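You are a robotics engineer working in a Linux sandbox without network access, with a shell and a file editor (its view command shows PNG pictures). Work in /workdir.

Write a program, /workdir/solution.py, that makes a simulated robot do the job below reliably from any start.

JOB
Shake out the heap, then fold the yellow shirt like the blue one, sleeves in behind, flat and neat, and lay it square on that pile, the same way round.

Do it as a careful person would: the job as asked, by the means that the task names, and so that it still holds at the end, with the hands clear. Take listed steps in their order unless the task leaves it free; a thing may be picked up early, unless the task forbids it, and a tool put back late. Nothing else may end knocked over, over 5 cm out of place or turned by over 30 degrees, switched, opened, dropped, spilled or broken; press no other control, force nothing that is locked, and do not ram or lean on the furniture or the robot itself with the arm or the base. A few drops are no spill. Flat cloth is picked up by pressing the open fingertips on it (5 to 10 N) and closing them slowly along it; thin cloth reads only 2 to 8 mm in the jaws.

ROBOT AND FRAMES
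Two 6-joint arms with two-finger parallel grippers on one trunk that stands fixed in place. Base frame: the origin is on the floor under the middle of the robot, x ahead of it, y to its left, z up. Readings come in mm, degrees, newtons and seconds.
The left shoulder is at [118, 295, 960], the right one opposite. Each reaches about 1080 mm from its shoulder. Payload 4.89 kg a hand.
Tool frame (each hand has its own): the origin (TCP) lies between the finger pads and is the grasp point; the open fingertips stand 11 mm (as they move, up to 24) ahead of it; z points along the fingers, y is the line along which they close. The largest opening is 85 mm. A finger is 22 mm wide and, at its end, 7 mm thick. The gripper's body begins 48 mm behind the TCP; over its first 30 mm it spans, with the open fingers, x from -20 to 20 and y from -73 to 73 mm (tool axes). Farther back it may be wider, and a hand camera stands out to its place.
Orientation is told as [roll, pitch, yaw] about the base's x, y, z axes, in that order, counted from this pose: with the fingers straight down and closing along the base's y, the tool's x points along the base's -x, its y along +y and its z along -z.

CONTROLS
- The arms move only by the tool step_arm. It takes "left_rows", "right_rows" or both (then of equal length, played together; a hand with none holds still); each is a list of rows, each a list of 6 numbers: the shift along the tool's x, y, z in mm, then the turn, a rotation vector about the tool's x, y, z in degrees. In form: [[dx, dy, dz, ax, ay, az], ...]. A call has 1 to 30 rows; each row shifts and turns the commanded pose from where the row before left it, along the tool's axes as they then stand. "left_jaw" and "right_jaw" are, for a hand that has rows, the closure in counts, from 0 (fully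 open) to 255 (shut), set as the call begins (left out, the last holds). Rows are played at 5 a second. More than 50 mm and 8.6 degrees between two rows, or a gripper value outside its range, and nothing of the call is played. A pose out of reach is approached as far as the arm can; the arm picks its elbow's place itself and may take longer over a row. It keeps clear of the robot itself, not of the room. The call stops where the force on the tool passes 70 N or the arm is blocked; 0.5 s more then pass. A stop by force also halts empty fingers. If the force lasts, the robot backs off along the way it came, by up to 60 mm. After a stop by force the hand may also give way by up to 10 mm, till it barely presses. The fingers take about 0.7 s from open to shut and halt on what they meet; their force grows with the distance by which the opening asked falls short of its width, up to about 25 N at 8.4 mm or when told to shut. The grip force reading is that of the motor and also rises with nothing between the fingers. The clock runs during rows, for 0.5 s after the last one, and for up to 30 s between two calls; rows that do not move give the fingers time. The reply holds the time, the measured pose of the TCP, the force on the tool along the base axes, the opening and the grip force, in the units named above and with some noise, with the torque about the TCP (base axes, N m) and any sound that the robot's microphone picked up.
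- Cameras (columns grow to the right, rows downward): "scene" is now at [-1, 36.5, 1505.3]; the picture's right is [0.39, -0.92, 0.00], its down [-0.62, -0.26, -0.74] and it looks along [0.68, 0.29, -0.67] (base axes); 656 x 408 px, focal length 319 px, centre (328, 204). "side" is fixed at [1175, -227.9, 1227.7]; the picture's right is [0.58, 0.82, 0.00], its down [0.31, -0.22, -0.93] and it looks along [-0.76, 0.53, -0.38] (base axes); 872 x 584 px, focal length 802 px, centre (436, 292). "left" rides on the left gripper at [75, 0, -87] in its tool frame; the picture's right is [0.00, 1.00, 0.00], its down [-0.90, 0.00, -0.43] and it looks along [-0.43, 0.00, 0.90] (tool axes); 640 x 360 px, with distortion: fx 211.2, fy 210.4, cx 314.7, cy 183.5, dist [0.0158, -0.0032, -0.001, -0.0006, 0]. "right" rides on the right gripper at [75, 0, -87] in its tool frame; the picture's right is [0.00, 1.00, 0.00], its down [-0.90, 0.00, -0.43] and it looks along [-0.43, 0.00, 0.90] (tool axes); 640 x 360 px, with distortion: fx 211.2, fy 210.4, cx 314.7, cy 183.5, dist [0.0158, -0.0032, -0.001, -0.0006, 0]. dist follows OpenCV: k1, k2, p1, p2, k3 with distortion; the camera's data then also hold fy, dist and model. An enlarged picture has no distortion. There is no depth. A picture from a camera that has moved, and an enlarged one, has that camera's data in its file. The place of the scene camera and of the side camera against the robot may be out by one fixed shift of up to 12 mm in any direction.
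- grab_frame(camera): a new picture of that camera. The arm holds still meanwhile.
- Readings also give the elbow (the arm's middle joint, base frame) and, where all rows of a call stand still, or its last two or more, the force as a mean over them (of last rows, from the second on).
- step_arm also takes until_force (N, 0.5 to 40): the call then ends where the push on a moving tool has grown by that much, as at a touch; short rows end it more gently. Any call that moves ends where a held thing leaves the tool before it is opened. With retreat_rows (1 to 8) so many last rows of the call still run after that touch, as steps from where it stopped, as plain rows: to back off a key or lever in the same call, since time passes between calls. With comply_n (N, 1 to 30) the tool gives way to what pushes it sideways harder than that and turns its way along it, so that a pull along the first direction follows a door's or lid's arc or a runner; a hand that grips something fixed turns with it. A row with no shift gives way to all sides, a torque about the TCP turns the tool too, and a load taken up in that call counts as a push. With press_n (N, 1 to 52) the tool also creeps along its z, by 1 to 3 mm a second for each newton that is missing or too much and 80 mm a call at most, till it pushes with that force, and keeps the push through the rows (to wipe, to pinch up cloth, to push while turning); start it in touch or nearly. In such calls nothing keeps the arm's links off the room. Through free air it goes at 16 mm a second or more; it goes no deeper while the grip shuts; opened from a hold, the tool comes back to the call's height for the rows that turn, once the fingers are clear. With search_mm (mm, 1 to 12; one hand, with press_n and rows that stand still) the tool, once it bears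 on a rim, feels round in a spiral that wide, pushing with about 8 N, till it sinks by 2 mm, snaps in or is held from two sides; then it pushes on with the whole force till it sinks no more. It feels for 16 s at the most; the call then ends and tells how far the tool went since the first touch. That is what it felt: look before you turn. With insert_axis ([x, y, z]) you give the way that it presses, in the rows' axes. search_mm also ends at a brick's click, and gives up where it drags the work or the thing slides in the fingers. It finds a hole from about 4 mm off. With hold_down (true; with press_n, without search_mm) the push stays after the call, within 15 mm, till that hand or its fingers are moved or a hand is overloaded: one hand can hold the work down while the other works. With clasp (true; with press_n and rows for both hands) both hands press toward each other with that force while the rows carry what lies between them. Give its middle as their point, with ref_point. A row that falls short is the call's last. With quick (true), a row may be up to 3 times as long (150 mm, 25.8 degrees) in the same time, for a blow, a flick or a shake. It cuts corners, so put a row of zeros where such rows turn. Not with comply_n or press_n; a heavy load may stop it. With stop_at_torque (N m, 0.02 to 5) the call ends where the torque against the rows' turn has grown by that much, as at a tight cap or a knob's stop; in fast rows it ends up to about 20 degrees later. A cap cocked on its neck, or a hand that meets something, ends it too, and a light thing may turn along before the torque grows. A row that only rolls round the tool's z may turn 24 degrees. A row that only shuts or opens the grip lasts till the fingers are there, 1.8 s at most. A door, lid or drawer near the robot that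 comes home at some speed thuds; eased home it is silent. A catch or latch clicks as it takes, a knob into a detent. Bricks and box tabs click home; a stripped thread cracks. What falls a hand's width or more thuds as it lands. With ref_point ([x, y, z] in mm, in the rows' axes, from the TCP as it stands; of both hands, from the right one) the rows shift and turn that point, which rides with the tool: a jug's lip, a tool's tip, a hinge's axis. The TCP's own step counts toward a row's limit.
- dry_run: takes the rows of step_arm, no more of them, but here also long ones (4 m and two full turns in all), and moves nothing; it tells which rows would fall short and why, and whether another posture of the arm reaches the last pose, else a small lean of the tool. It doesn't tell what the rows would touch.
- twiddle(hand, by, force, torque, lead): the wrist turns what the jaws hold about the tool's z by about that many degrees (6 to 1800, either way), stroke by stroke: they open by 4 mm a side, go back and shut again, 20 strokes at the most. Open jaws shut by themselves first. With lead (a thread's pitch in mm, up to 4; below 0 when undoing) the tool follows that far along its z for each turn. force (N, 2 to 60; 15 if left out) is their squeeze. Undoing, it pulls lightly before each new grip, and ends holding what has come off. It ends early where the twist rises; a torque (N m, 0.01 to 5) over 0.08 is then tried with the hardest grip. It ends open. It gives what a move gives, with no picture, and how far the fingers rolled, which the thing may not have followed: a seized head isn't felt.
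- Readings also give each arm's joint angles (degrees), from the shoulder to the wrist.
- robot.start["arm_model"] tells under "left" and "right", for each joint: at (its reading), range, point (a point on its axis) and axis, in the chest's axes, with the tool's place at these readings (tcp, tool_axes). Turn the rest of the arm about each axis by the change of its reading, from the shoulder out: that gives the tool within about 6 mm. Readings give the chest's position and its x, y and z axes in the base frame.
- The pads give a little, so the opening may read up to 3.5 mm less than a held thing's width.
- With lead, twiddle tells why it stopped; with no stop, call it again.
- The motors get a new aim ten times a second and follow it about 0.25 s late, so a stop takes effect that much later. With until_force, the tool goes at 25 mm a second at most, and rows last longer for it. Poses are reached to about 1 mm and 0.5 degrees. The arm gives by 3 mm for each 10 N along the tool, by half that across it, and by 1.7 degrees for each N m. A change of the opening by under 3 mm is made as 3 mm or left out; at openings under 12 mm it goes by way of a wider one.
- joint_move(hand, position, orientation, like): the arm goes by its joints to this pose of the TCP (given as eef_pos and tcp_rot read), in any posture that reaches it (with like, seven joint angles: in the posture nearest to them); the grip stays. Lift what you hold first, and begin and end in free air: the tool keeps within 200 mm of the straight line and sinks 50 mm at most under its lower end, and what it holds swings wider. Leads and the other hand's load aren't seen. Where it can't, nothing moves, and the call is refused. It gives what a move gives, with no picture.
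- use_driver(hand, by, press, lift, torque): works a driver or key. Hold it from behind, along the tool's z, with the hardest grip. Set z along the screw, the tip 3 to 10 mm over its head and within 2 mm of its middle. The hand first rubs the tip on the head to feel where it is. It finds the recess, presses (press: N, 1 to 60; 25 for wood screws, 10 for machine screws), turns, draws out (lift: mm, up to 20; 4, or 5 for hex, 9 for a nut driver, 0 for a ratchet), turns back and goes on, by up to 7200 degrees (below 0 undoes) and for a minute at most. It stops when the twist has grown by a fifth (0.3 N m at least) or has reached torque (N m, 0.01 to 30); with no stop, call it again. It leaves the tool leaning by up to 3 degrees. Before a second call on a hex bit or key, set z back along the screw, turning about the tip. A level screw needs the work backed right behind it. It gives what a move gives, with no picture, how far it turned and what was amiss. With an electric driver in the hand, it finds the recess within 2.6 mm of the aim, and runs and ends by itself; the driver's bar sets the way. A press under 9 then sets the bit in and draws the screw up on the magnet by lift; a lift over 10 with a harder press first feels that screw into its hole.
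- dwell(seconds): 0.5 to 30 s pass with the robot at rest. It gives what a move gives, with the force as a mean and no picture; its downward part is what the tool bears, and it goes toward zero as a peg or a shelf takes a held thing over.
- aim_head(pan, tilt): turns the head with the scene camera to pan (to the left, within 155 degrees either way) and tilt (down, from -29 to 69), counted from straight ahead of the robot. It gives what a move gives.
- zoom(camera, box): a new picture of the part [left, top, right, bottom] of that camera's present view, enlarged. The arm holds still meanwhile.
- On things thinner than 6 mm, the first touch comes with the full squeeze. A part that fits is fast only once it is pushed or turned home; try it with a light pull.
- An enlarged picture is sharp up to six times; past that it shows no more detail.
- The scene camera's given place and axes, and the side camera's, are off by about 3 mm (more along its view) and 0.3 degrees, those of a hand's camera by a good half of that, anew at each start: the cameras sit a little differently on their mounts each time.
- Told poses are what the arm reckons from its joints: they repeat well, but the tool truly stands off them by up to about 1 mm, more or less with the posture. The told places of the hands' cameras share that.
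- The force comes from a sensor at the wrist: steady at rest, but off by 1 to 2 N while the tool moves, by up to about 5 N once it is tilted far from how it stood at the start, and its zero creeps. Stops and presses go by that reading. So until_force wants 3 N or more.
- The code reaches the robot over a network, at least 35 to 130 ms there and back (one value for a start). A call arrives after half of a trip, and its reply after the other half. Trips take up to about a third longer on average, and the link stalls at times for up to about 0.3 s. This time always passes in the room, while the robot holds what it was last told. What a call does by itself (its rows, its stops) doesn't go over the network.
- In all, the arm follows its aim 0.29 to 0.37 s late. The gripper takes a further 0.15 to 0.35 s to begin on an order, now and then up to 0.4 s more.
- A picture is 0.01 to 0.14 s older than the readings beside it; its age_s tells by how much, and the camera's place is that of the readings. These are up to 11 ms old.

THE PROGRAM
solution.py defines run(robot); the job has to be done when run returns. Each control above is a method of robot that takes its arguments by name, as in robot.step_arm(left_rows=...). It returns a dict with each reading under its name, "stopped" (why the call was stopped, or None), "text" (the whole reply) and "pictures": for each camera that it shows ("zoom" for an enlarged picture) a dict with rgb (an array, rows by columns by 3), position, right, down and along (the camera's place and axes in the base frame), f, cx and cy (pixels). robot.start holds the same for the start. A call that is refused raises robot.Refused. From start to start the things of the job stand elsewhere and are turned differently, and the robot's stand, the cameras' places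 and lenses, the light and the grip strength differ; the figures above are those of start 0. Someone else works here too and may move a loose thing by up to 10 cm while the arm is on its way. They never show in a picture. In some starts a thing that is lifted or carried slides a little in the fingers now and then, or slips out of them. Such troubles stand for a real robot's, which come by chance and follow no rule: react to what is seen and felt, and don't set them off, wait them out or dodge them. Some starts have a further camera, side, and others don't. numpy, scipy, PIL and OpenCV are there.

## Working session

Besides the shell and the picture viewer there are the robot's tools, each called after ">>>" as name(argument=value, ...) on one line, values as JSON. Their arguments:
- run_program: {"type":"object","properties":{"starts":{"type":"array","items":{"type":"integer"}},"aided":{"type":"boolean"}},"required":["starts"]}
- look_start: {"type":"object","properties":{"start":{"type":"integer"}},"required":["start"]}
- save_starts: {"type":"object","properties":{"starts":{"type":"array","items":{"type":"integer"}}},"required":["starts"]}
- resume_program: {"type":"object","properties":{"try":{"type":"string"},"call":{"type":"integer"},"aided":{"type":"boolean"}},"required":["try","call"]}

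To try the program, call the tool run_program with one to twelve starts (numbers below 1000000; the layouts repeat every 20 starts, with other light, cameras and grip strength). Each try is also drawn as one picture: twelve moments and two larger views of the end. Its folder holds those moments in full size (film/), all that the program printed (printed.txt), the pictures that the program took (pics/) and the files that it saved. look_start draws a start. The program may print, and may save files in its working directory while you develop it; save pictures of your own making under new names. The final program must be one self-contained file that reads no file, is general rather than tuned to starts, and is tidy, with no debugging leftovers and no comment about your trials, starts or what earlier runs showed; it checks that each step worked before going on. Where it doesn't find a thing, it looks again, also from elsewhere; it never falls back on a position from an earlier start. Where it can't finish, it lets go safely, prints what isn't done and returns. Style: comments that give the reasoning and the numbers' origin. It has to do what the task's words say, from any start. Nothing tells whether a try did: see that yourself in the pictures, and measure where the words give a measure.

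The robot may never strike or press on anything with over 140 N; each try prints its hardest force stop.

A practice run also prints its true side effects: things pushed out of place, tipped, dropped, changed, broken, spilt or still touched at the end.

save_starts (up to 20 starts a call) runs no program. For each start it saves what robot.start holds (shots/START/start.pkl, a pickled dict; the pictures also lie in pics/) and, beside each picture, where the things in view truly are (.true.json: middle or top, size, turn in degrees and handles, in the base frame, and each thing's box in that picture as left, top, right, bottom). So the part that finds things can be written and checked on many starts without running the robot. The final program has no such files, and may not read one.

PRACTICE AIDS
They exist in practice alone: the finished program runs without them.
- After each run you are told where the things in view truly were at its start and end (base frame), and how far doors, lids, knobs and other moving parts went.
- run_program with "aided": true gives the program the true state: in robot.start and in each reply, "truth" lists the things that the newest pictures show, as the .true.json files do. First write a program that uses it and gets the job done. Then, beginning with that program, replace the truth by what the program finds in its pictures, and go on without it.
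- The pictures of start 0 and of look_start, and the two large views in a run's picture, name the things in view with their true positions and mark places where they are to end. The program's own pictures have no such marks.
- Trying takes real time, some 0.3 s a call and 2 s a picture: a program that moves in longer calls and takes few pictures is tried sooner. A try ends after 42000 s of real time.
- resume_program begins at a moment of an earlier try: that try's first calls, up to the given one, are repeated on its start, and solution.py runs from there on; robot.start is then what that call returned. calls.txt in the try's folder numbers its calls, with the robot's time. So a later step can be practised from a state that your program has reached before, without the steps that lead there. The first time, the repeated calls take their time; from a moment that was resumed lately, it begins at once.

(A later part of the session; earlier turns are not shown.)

View /workdir/v/a.png

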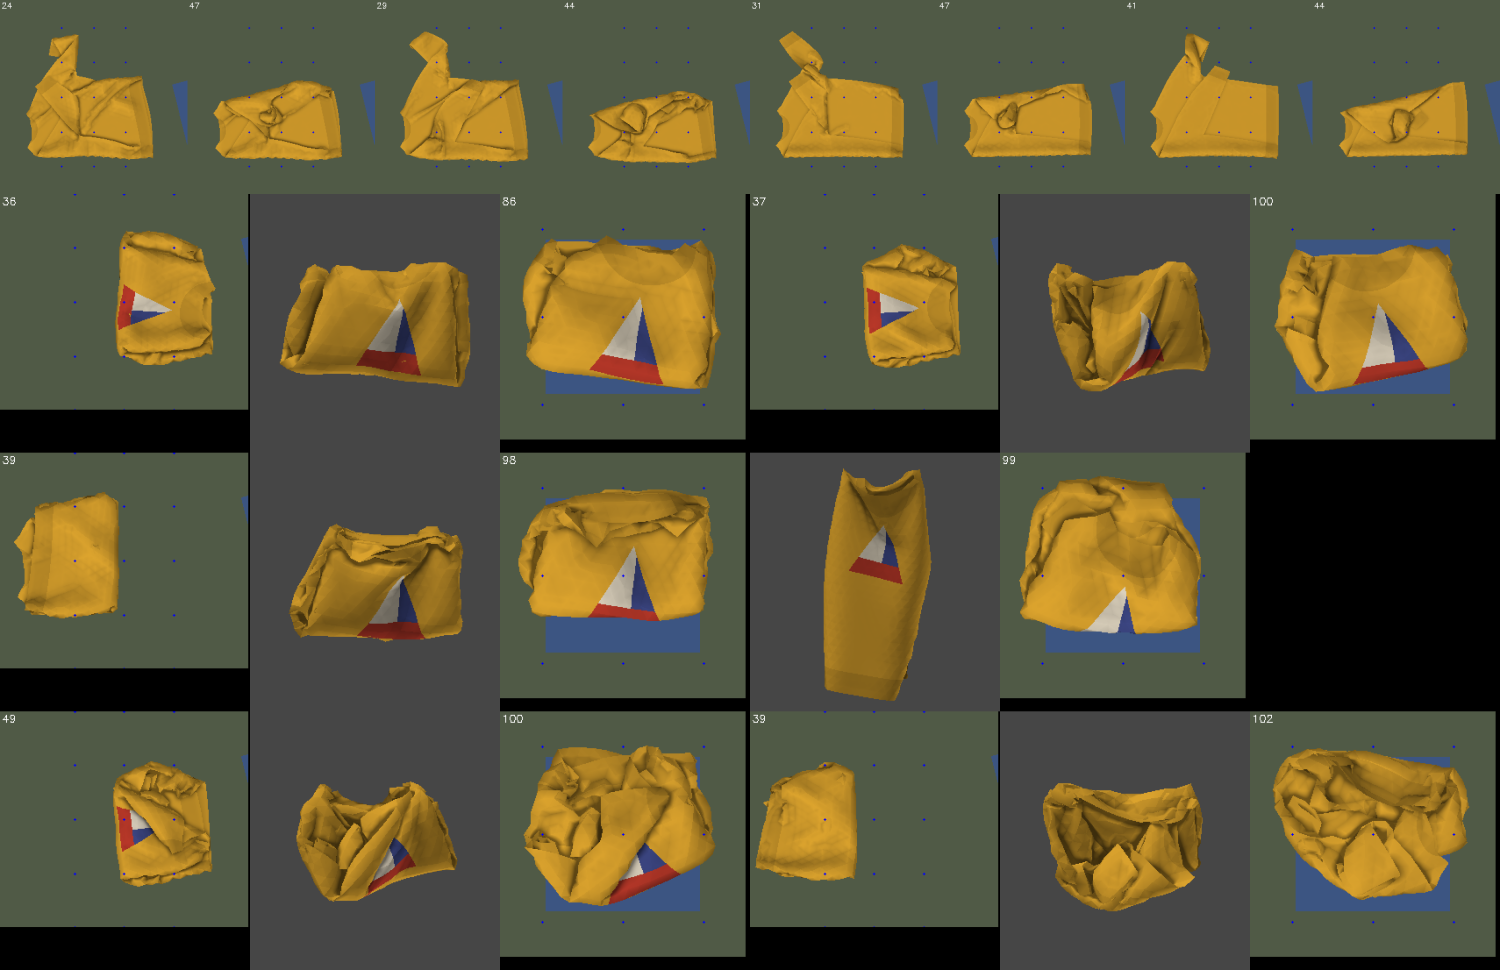

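```bash
cd /workdir; ls; wc -l src/*.py *.py exp/*.py
```

```text
cloth.py
exp
flats.py
free.py
jit.py
mk.sh
mock.py
pics
runs
shots
sim.py
solution.py
src
stack.py
start0
t3.py
t_tips.py
tl.py
v
   307 src/a_core.py
   238 src/b_see.py
   408 src/c_job.py
    43 src/dev.py
   184 cloth.py
    18 flats.py
    25 free.py
   112 jit.py
   104 mock.py
   116 sim.py
  1054 solution.py
     2 stack.py
    20 t3.py
    15 t_tips.py
    34 tl.py
   218 exp/a_core_old.py
   122 exp/base.py
    27 exp/e1.py
    68 exp/e2.py
   163 exp/e3.py
    57 exp/e4.py
     7 exp/e4s.py
    24 exp/r1.py
    44 exp/tips.py
  3410 total
```

```bash
cd /workdir; cat src/a_core.py
```

```text
import itertools

import cv2
import numpy as np
from scipy import ndimage
from scipy.spatial.distance import cdist
from scipy.spatial.transform import Rotation

HANDS = ("left", "right")
SIDE = {"left": 1, "right": -1}
OTHER = {"left": "right", "right": "left"}
UP = np.array([0.0, 0.0, 1.0])
FINGERS_DOWN = np.diag([-1.0, 1.0, -1.0])
TIPS = 24.0  # the shut fingertips stand this far ahead of the TCP
WIDE = 85.0  # the largest opening


class Setback(Exception):
    """A step did not work out; the text says which."""


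# ---------------------------------------------------------------- geometry

def vec(*numbers):
    return np.array(numbers, float)


def norm(v):
    return float(np.linalg.norm(v))


def level(heading):
    """The horizontal unit vector with this heading (degrees from ahead to the left)."""
    angle = np.radians(heading)
    return np.stack([np.cos(angle), np.sin(angle), 0 * angle], axis=-1)


def heading_of(v):
    return np.degrees(np.arctan2(v[..., 1], v[..., 0]))


def nearest(angle, to, period=360):
    """The angle, give or take whole periods, that lies nearest to another."""
    return to + (angle - to + period / 2) % period - period / 2


def at_height(point, z):
    return vec(point[0], point[1], z)


def pose(point, heading=0.0, lean=0.0, tilt=0.0):
    """A hand's pose as six numbers, which can be added and blended. The point is that of
    the shut fingertips. The jaws close across `heading`, with the camera behind. From
    straight down, the tips are swung forward by `lean`, which leaves both at one height,
    and to the left by `tilt`."""
    return vec(*point, heading, lean, tilt)


def axes_of(poses):
    angles = poses[..., [3, 5, 4]] * (1, 1, -1)
    return Rotation.from_euler("ZXY", angles, degrees=True).as_matrix() @ FINGERS_DOWN


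def ahead(start, distance):
    """The pose that far on along the fingers."""
    return start + pose(distance * axes_of(start)[:, 2])


def shoulder(hand):
    """Where the arm's first two axes cross, after arm_model."""
    return vec(60, 420 * SIDE[hand], 960)


class Postures:
    """An arm's elbow-up postures for a list of poses. The lengths are those of arm_model."""

    # Balls that cover the arm: two knuckles, the camera and the gripper's body (tool axes,
    # from the fingertips), then two on the wrist, four on the forearm, four on the upper arm.
    ON_HAND = np.array([(0, 45, -86), (0, -45, -86), (72, 0, -124), (0, 0, -149), (0, 0, -209)])
    RADII = np.array([26, 26, 30, 42, 42] + [58] * 6 + [66] * 4)

    def __init__(self, hand, poses):
        points, axes, base = poses[:, :3], axes_of(poses), shoulder(hand)
        flange = points - (242 + TIPS) * axes[..., 2]
        radius = np.maximum(np.hypot(*(flange - base).T[:2]), 135)
        heading = heading_of(flange - base) + SIDE[hand] * np.degrees(np.arcsin(134 / radius))
        out, across = level(heading), level(heading + 90)
        link = np.cross(axes[..., 2], across)
        freedom = np.linalg.norm(link, axis=1)
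        link /= np.maximum(freedom, 1e-6)[:, None]
        wrist = flange - 100 * link
        forward, above = np.sum((wrist - base) * out, axis=1), wrist[:, 2] - base[2]
        self.stretch = np.hypot(forward, above)
        cosine = (425 ** 2 + self.stretch ** 2 - 392 ** 2) / (2 * 425 * self.stretch)
        rise = (np.arctan2(above, forward) + np.arccos(np.clip(cosine, -1, 1)))[:, None]
        elbow = base + 425 * (np.cos(rise) * out + np.sin(rise) * UP)
        forearm_end = wrist + 127 * SIDE[hand] * across
        self.balls = np.stack([points + axes @ ball for ball in self.ON_HAND] + [flange, wrist]
                              + [forearm_end + share * (elbow - forearm_end)
                                 for share in (0, .2, .45, .7)]
                              + [base - 138 * SIDE[hand] * across + share * (elbow - base)
                                 for share in (.25, .5, .75, 1)], axis=1)
        roll = np.degrees(np.arccos(np.clip(-np.sum(link * axes[..., 0], axis=1), -1, 1)))
        # Short of the straight arm (817 mm), the folded one, the wrist's singular posture
        # and the end of its roll (172 degrees).
        self.reachable = (self.stretch < 809) & (self.stretch > 200) & (freedom > .3) & (roll < 169)
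        self.easy = self.reachable & (self.stretch < 796) & (freedom > .45) & (roll < 160)

    @classmethod
    def gaps(cls, first, second):
        """The clearance between each of one arm's postures and each of the other's."""
        apart = cdist(first.reshape(-1, 3), second.reshape(-1, 3))
        apart = apart.reshape(len(first), -1, len(second), len(cls.RADII))
        return ((apart - cls.RADII).min(3) - cls.RADII[:, None]).min(1)


# ---------------------------------------------------------------- moving

class Rig:
    """The robot, moved by poses in the base frame, clear of the table and the pile."""

    def __init__(self, robot):
        self.robot = robot
        self.reading = robot.start
        self.aim = {hand: self.measured(hand) for hand in HANDS}
        self.table = -np.inf  # the table's height, once it has been felt
        self.pile = None
        self.overview = None

    def measured(self, hand):
        swing = Rotation.from_euler("xyz", self.reading[hand + "_tcp_rot"], degrees=True)
        heading, tilt, pitch = swing.as_euler("ZXY", degrees=True)
        tcp = vec(*self.reading[hand + "_eef_pos"])
        heading = nearest(heading, heading_of(tcp - shoulder(hand)))
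        return ahead(pose(tcp, heading, -pitch, tilt), TIPS)

    def opening(self, hand):
        return self.reading[hand + "_gripper_width"]

    def holds(self, *hands):
        """Shut on nothing the jaws read 0; one layer of cloth is about a millimetre."""
        return all(0.6 < self.opening(hand) < 38 for hand in hands)

    def headroom(self, balls):
        """For each posture, how far the arm behind the fingers is from the table and pile."""
        room = balls[..., 2] - self.table
        if self.pile:
            above = np.maximum(balls[..., 2] - self.pile.middle[2], 0)
            room = np.minimum(room, np.hypot(self.pile.distance(balls), above))
        return (room - Postures.RADII).min(1)

    def settle(self, wishes, touching=False):
        """The poses that lean least from the wished ones while both arms reach and stay
        clear, and the sum of the squared leans. Hands that are touching get no further
        tilt, as that would lift one fingertip."""
        changes = np.array([pose((0, 0, 0), 0, lean, tilt) for lean in range(-72, 73, 6)
                            for tilt in ([0] if touching else range(-45, 46, 15))
                            if abs(lean) <= 48 or not touching])
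        costs = changes[:, 4] ** 2 + 2 * changes[:, 5] ** 2
        choices = []
        for hand, wish in wishes.items():
            arm = Postures(hand, wish + changes)
            good = np.flatnonzero(arm.easy & (self.headroom(arm.balls) > 9))
            good = good[np.argsort(costs[good], kind="stable")[:36]]
            if not len(good):
                return None, np.inf
            choices.append((good, arm.balls[good]))
        total = costs[choices[0][0]]
        if len(choices) == 2:
            total = total[:, None] + costs[choices[1][0]]
            total[Postures.gaps(choices[0][1], choices[1][1]) < 18] = np.inf
        best = np.unravel_index(np.argmin(total), total.shape)
        return {hand: wishes[hand] + changes[good[index]]
                for hand, (good, _), index in zip(wishes, choices, best)}, total[best]

    def plan(self, ways, touching=(), empty=False):
        """Settle each stop of the hands' ways; `touching` numbers the stops on the cloth.
        Hands that are still empty may do it all turned half round. None if nothing fits."""
        best, least = None, np.inf
        for turns in itertools.product((0, 180) if empty else (0,), repeat=len(ways)):
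            turned = {}
            for (hand, way), turn in zip(ways.items(), turns):
                turned[hand] = way = np.array(way)
                about = heading_of(way[0, :3] - shoulder(hand)) if empty else self.aim[hand][3]
                way[:, 3] += nearest(way[0, 3] + turn, about) - way[0, 3]
            # A wrist that has far to roll costs time: 90 degrees count as 13 of lean.
            cost = sum(2 * abs(way[0, 3] - self.aim[hand][3]) for hand, way in turned.items())
            stops = []
            for index, wishes in enumerate(zip(*turned.values())):
                stop, price = self.settle(dict(zip(ways, wishes)), index in touching)
                stops.append(stop)
                cost += price * (1 if index in touching else .2)
                if cost >= least:
                    break
            else:
                best, least = {hand: [stop[hand] for stop in stops] for hand in ways}, cost
        return best

    def tracks(self, ways, speed, smooth=1, wait=0, rest=0):
        """One pose a row for each hand, in step through the stops at up to `speed` mm/s.
        `smooth` averages the progress over so many rows: over one period of its swing,
        that leaves hanging cloth at rest. `wait` and `rest` rows stand still at the
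        beginning and at the end."""
        legs = max(len(way) for way in ways.values())
        ways = {hand: np.array([self.aim[hand], *way] + [way[-1]] * (legs - len(way)))
                for hand, way in ways.items()}
        steps = np.diff(np.array(list(ways.values())), axis=1)
        turning = np.abs(steps[..., 3:]).sum(2)
        # The TCP's step counts, which a turn about the tips adds to: 0.42 mm a degree.
        rows = np.maximum(np.linalg.norm(steps[..., :3], axis=2) * 5 / speed,
                          turning / (22 if speed > 230 else 8.4)).max(0)
        marks = np.concatenate([[0], np.cumsum(np.maximum(rows, 1e-3))])
        count = int(np.ceil(marks[-1]))
        pace = np.convolve(np.full(count, marks[-1] / count), np.full(smooth, 1 / smooth))
        progress = np.cumsum(np.pad(pace, (wait, rest)))
        return {hand: np.stack([np.interp(progress, marks, column) for column in way.T], axis=1)
                for hand, way in ways.items()}

    def clear(self, tracks):
        """Whether the arms can follow the tracks without meeting anything."""
        count = len(next(iter(tracks.values())))
        arms = {hand: Postures(hand, tracks.get(hand, np.tile(self.aim[hand], (count, 1))))
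                for hand in HANDS}
        return (Postures.gaps(arms["left"].balls, arms["right"].balls).diagonal().min() > -4
                and all(arms[hand].reachable.all() and self.headroom(arms[hand].balls).min() > 0
                        for hand in tracks))

    def play(self, tracks, jaws=None, pressing=False, **options):
        """Play the tracks; `jaws` gives openings in mm. Tells whether the hands got to the end."""
        for first in range(0, len(next(iter(tracks.values()))), 30):
            order = dict(options)
            for hand, track in tracks.items():
                poses = np.array([self.aim[hand], *track[first:first + 30]])
                axes = axes_of(poses)
                back = axes[:-1].transpose(0, 2, 1)
                shifts = back @ np.diff(poses[:, :3] - TIPS * axes[..., 2], axis=0)[..., None]
                turns = Rotation.from_matrix(back @ axes[1:]).as_rotvec(degrees=True)
                order[hand + "_rows"] = np.hstack([shifts[..., 0], turns]).tolist()
                self.aim[hand] = poses[-1]
                if jaws and hand in jaws:
                    order[hand + "_jaw"] = int(round(255 * (1 - jaws[hand] / WIDE)))
            self.reading = self.robot.step_arm(**order)
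            arrived = not self.reading["stopped"]
            for hand in tracks:
                # Rows count from the commanded pose. That is the aim unless the call was cut
                # short; under a push it lies deeper than the hand by what the arm gives.
                now = self.measured(hand)
                now[3] = nearest(now[3], self.aim[hand][3])
                miss, twist = norm((now - self.aim[hand])[:3]), norm((now - self.aim[hand])[3:])
                if "press_n" in options and not self.reading["stopped"]:
                    self.aim[hand] = ahead(now, .35 * options["press_n"])
                elif self.reading["stopped"] or twist > 2 or miss > (12 if pressing else 2.5):
                    self.aim[hand] = now
                arrived = arrived and miss < 20 and twist < 8
            if not arrived:
                return False
        return True

    def repaired(self, ways):
        """The ways, if need be with settled stops put in between till they are clear."""
        for _ in range(3):
            if not ways or self.clear(self.tracks(ways, 240)):
                return ways
            ways = self.plan({hand: [stop for last, coming in zip([self.aim[hand], *way], way)
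                                     for stop in ((last + coming) / 2, coming)]
                              for hand, way in ways.items()})
        return None

    def move(self, ways, speed=230, jaws=None, smooth=1, wait=0, rest=0, **options):
        """Move the hands through their stops. Tells whether they got to the end."""
        ways = self.repaired(ways)
        if not ways:
            raise Setback("the arms found no clear way")
        if speed > 230:
            options["quick"] = True
        return self.play(self.tracks(ways, speed, smooth, wait, rest), jaws, **options)

    def travel(self, ways, jaws=None):
        """Take empty hands along their ways: together if that is clear, else in turns."""
        for first in (None, *ways):
            order = {hand: way if not first else way + [way[-1]] if hand == first else
                     [way[0]] + way for hand, way in ways.items()}
            if self.clear(self.tracks(order, 240)):
                return self.move(order, 620, jaws)
        return self.move(ways, 620, jaws)

    def grip(self, jaws, rows=5, **options):
        """Set the openings. Five rows cover the gripper's delay and its stroke."""
        sway = np.outer(np.arange(rows)[::-1] % 2, pose((.3, 0, 0)))
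        self.play({hand: self.aim[hand] + sway for hand in jaws}, jaws, **options)

    def picture(self, camera):
        return View(self.robot.grab_frame(camera=camera)["pictures"][camera])

    def turn_head(self, pan, tilt):
        self.robot.aim_head(pan=float(pan), tilt=float(tilt))
        self.overview = self.picture("scene")

    def close_up(self, points):
        """An enlarged picture from the head that takes in all these points."""
        pixels = self.overview.pixels(np.array(points))
        size = vec(*self.overview.rgb.shape[1::-1])
        low, high = np.clip(pixels.min(0), 0, size - 40), np.clip(pixels.max(0), 40, size)
        box = [int(number) for number in (*low, *high)]
        return View(self.robot.zoom(camera="scene", box=box)["pictures"]["zoom"])
```

```bash
cd /workdir; cat src/b_see.py
```

```text
# ---------------------------------------------------------------- seeing

class View:
    """A picture with its camera."""

    def __init__(self, picture):
        self.data = picture
        self.rgb = np.ascontiguousarray(picture["rgb"])
        self.eye = vec(*picture["position"])

    def pixels(self, points):
        data, rays = self.data, points - self.eye
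        depth = np.maximum(rays @ vec(*data["along"]), 1e-3)
        x, y = rays @ vec(*data["right"]) / depth, rays @ vec(*data["down"]) / depth
        if data.get("dist") is not None:
            k1, k2, p1, p2, k3 = data["dist"]
            x, y = np.clip(x, -2, 2), np.clip(y, -2, 2)  # the model holds in the picture only
            r2 = x * x + y * y
            gain = 1 + r2 * (k1 + r2 * (k2 + r2 * k3))
            x, y = (x * gain + 2 * p1 * x * y + p2 * (r2 + 2 * x * x),
                    y * gain + 2 * p2 * x * y + p1 * (r2 + 2 * y * y))
        return np.stack([data["f"] * x + data["cx"],
                         data.get("fy", data["f"]) * y + data["cy"]], axis=-1)

    def colours(self, grid):
        """The picture as it falls on a grid of points: RGB from 0 to 1, black outside it."""
        where = np.clip(self.pixels(grid), -9, 9999).astype(np.float32)
        smooth = cv2.GaussianBlur(self.rgb.astype(np.float32) / 255, (0, 0), 0.7)
        return cv2.remap(smooth, where[..., 0], where[..., 1], cv2.INTER_LINEAR)


def coloured(rgb, hues, saturation):
    hue, strength, value = cv2.split(cv2.cvtColor(rgb, cv2.COLOR_RGB2HSV))
    return ((hue - hues[0]) % 360 < hues[1] - hues[0]) & (strength > saturation) & (value > 0.07)


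def yellow(rgb):
    """The shirt's hue is 36 to 46 degrees, up to 60 where overexposed; wood lies under 33."""
    return coloured(rgb, (33, 62), 0.47)


def blue(rgb):
    return coloured(rgb, (195, 250), 0.22)


def red(rgb):
    return coloured(rgb, (-15, 20), 0.5)


def disc(diameter):
    size = int(diameter) | 1
    return cv2.getStructuringElement(cv2.MORPH_ELLIPSE, (size, size))


def opened(mask, diameter):
    return cv2.morphologyEx(mask.astype(np.uint8), cv2.MORPH_OPEN, disc(diameter)) > 0


def largest(mask):
    """The largest patch of a mask with its holes filled."""
    labels, count = ndimage.label(mask)
    if not count:
        return mask
    return ndimage.binary_fill_holes(labels == 1 + np.argmax(np.bincount(labels.ravel())[1:]))


def plane(origin, down, right, rows, columns):
    """A grid of points: origin + row * down + column * right."""
    return origin + rows[:, None, None] * down + columns[None, :, None] * right


def hanging_ends(view, top):
    """The lower ends of the cloth that hangs from `top`, as seen on the upright plane
    through it: for each the middle of its last 30 mm, and its width."""
    step, band = 3.0, 10
    grid = plane(top, -UP, level(heading_of(top - view.eye) - 90),
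                 np.arange(0, 840, step), np.arange(-240, 240, step))
    labels, _ = ndimage.label(opened(yellow(view.colours(grid)), 3))
    mask = (labels > 0) & (np.bincount(labels.ravel())[labels] * step ** 2 > 1500)
    bottom = np.where(mask.any(0), len(mask) - 1 - np.argmax(mask[::-1], axis=0), -1)
    bottom[[0, -1]] = -1
    unused, ends = bottom.copy(), []
    while unused.max() > 30 and len(ends) < 4:
        first = last = int(np.argmax(unused))
        row = bottom[first]
        while row - band <= bottom[first - 1] <= row:
            first -= 1
        while row - band <= bottom[last + 1] <= row:
            last += 1
        unused[max(first - 3, 0):last + 4] = -1
        if max(bottom[first - 1], bottom[last + 1]) < row and last - first >= 3:
            window = np.s_[row - band:row + 1, first:last + 1]
            ends.append((grid[window][mask[window]].mean(0), (last - first + 1) * step))
    return ends


def crossing(first_view, first_point, second_view, second_point):
    """Where the second view's ray passes closest to the first's, and how far apart they are."""
    one, two = first_point - first_view.eye, second_point - second_view.eye
    s, t = np.linalg.lstsq(np.c_[one, -two], second_view.eye - first_view.eye, rcond=None)[0]
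    point = second_view.eye + t * two
    return point, norm(first_view.eye + s * one - point)


def lowest_end(head_view, hand_view, top):
    """The lowest hanging end that both cameras agree on, and its width for the hand."""
    found = []
    for (seen, _), (felt, width) in itertools.product(hanging_ends(head_view, top),
                                                      hanging_ends(hand_view, top)):
        point, gap = crossing(head_view, seen, hand_view, felt)
        if gap < 35 and norm((point - top)[:2]) < 170:
            scale = norm(point - hand_view.eye) / norm(felt - hand_view.eye)
            found.append((point[2] + gap, point, width * scale))
    return min(found, key=lambda end: end[0])[1:] if found else (None, None)



def floor_plan(middle, reach, step, heading=0.0):
    """A level square grid round `middle`; rows run along `heading`, columns to its left."""
    steps = np.arange(-reach, reach + step / 2, step)
    return plane(middle, level(heading), level(heading + 90), steps, steps)


def workspace(z, step=5.0):
    """A grid over all that the arms can reach ahead of the robot."""
    return plane(vec(0, 0, z), level(0), level(90),
                 np.arange(250, 1100, step), np.arange(-450, 800, step))


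def height_of_laundry(first_view, second_view):
    """The height at which the yellow and blue patches of two views fall on each other."""
    def overlap(z):
        one, two = (view.colours(workspace(z, 10)) for view in (first_view, second_view))
        return sum(np.sum(colour(one) & colour(two)) / (1 + np.sum(colour(two)))
                   for colour in (yellow, blue))
    best = max(range(500, 950, 10), key=overlap)
    return best if overlap(best) > 0.5 else None


def bare_top(view, z, known):
    """The grid and mask of the bare table top: all that is tinted like the surroundings of
    the point `known`. Shade changes the log tint by under 0.05; the floor's is 0.35 off."""
    grid = workspace(z)
    rgb = view.colours(grid)
    tint = np.log(rgb[..., 1:] + .01) - np.log(rgb[..., :1] + .01)
    seen = (rgb.sum(2) > .2) & ~yellow(rgb) & ~blue(rgb)
    sample = seen & (np.linalg.norm(grid - at_height(known, z), axis=2) < 170)
    if not sample.any():
        return grid, sample
    alike = np.linalg.norm(tint - np.median(tint[sample], axis=0), axis=2) < .17
    return grid, largest(opened(alike & seen, 3)) & alike


class Pile:
    """The pile's top: its middle, the heading to its collar, its length and its width."""

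    def __init__(self, middle, heading, length, width):
        self.middle, self.heading, self.length, self.width = middle, heading, length, width

    @classmethod
    def seen_in(cls, view, near):
        """The pile in a view from above, or None if no whole oblong of blue is there."""
        grid = floor_plan(near, 260, 2)
        points = grid[largest(opened(blue(view.colours(grid)), 9))]
        if len(points) < 3000:
            return None
        (x, y), sides, angle = cv2.minAreaRect(points[:, :2].astype(np.float32))
        if len(points) * 4 < .88 * sides[0] * sides[1]:
            return None
        ways = [cls(vec(x, y, near[2]), nearest(angle + 90 * quarter, 0),
                    sides[quarter % 2], sides[1 - quarter % 2]) for quarter in range(4)]
        return max(ways, key=lambda pile: pile.seams(view))

    def seams(self, view):
        """How much fine line work shows where the collar would be."""
        grid = plane(self.middle, level(self.heading), level(self.heading + 90),
                     np.arange(.12 * self.length, .43 * self.length),
                     np.arange(-.3 * self.width, .3 * self.width))
        light = np.log(view.colours(grid).sum(2) + .03)
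        return np.std(cv2.GaussianBlur(light, (0, 0), 2) - cv2.GaussianBlur(light, (0, 0), 6))

    def distance(self, points):
        """The level distance to it; the shirts below may stand out by 12 mm."""
        offsets = points - self.middle
        return np.hypot(*(np.maximum(abs(offsets @ level(self.heading + angle)) - size / 2 - 12, 0)
                          for angle, size in ((0, self.length), (90, self.width))))


class Cloth:
    """The yellow shirt as it lies round `near`, seen from above."""

    STEP = 2.0

    def __init__(self, view, near, heading=0.0):
        self.heading = heading
        self.grid = floor_plan(near, 440, self.STEP, heading)
        self.rgb = view.colours(self.grid)
        self.mask = largest(opened(yellow(self.rgb), 3))
        self.points = self.grid[self.mask]
        self.area = len(self.points) * self.STEP ** 2

    def depth(self, mask):
        return self.STEP * cv2.distanceTransform(mask.astype(np.uint8), cv2.DIST_L2, 5)

    def trunk(self):
        """The points of what is over 100 mm wide, which leaves out the sleeves. The 24 mm
        more put back the corners."""
        return self.grid[self.mask & (self.depth(self.depth(self.mask) < 50) < 74)]

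    def end_corners(self, heading):
        """The left and right corners of the trunk's end that points toward `heading`."""
        points = self.trunk()
        if not len(points):
            raise Setback("the shirt's body was not in sight")
        along = points @ level(heading)
        points = points[along > along.max() - 90]
        return [points[np.argsort(points @ level(heading + angle))[-3:]].mean(0)
                for angle in (45, -45)]


def hanging_sheet(view, left, right):
    """The cloth that hangs between two points, seen on their upright plane in steps of
    3 mm: its outline's mask, and the mask of its yellow."""
    grid = plane((left + right) / 2, -UP, level(heading_of(right - left)),
                 np.arange(0, 600, 3.), np.arange(-210, 210, 3.))
    cloth = yellow(view.colours(grid))
    return largest(opened(cloth, 3)), cloth


def hem_hangs_free(view, left_cuff, right_cuff):
    """Held by its cuffs, the shirt drapes over its armpits. A free body ends in a level
    hem about a third of the span wide, and nearly as far down."""
    mask, _ = hanging_sheet(view, left_cuff, right_cuff)
    depth = 3 * (len(mask) - np.argmax(mask[::-1], axis=0) - np.median(np.argmax(mask, axis=0)))
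    depth, span = depth * mask.any(0), norm(left_cuff - right_cuff)
    return depth.max() > .27 * span and .32 < 3 * np.sum(depth > depth.max() - 45) / span < .45
```

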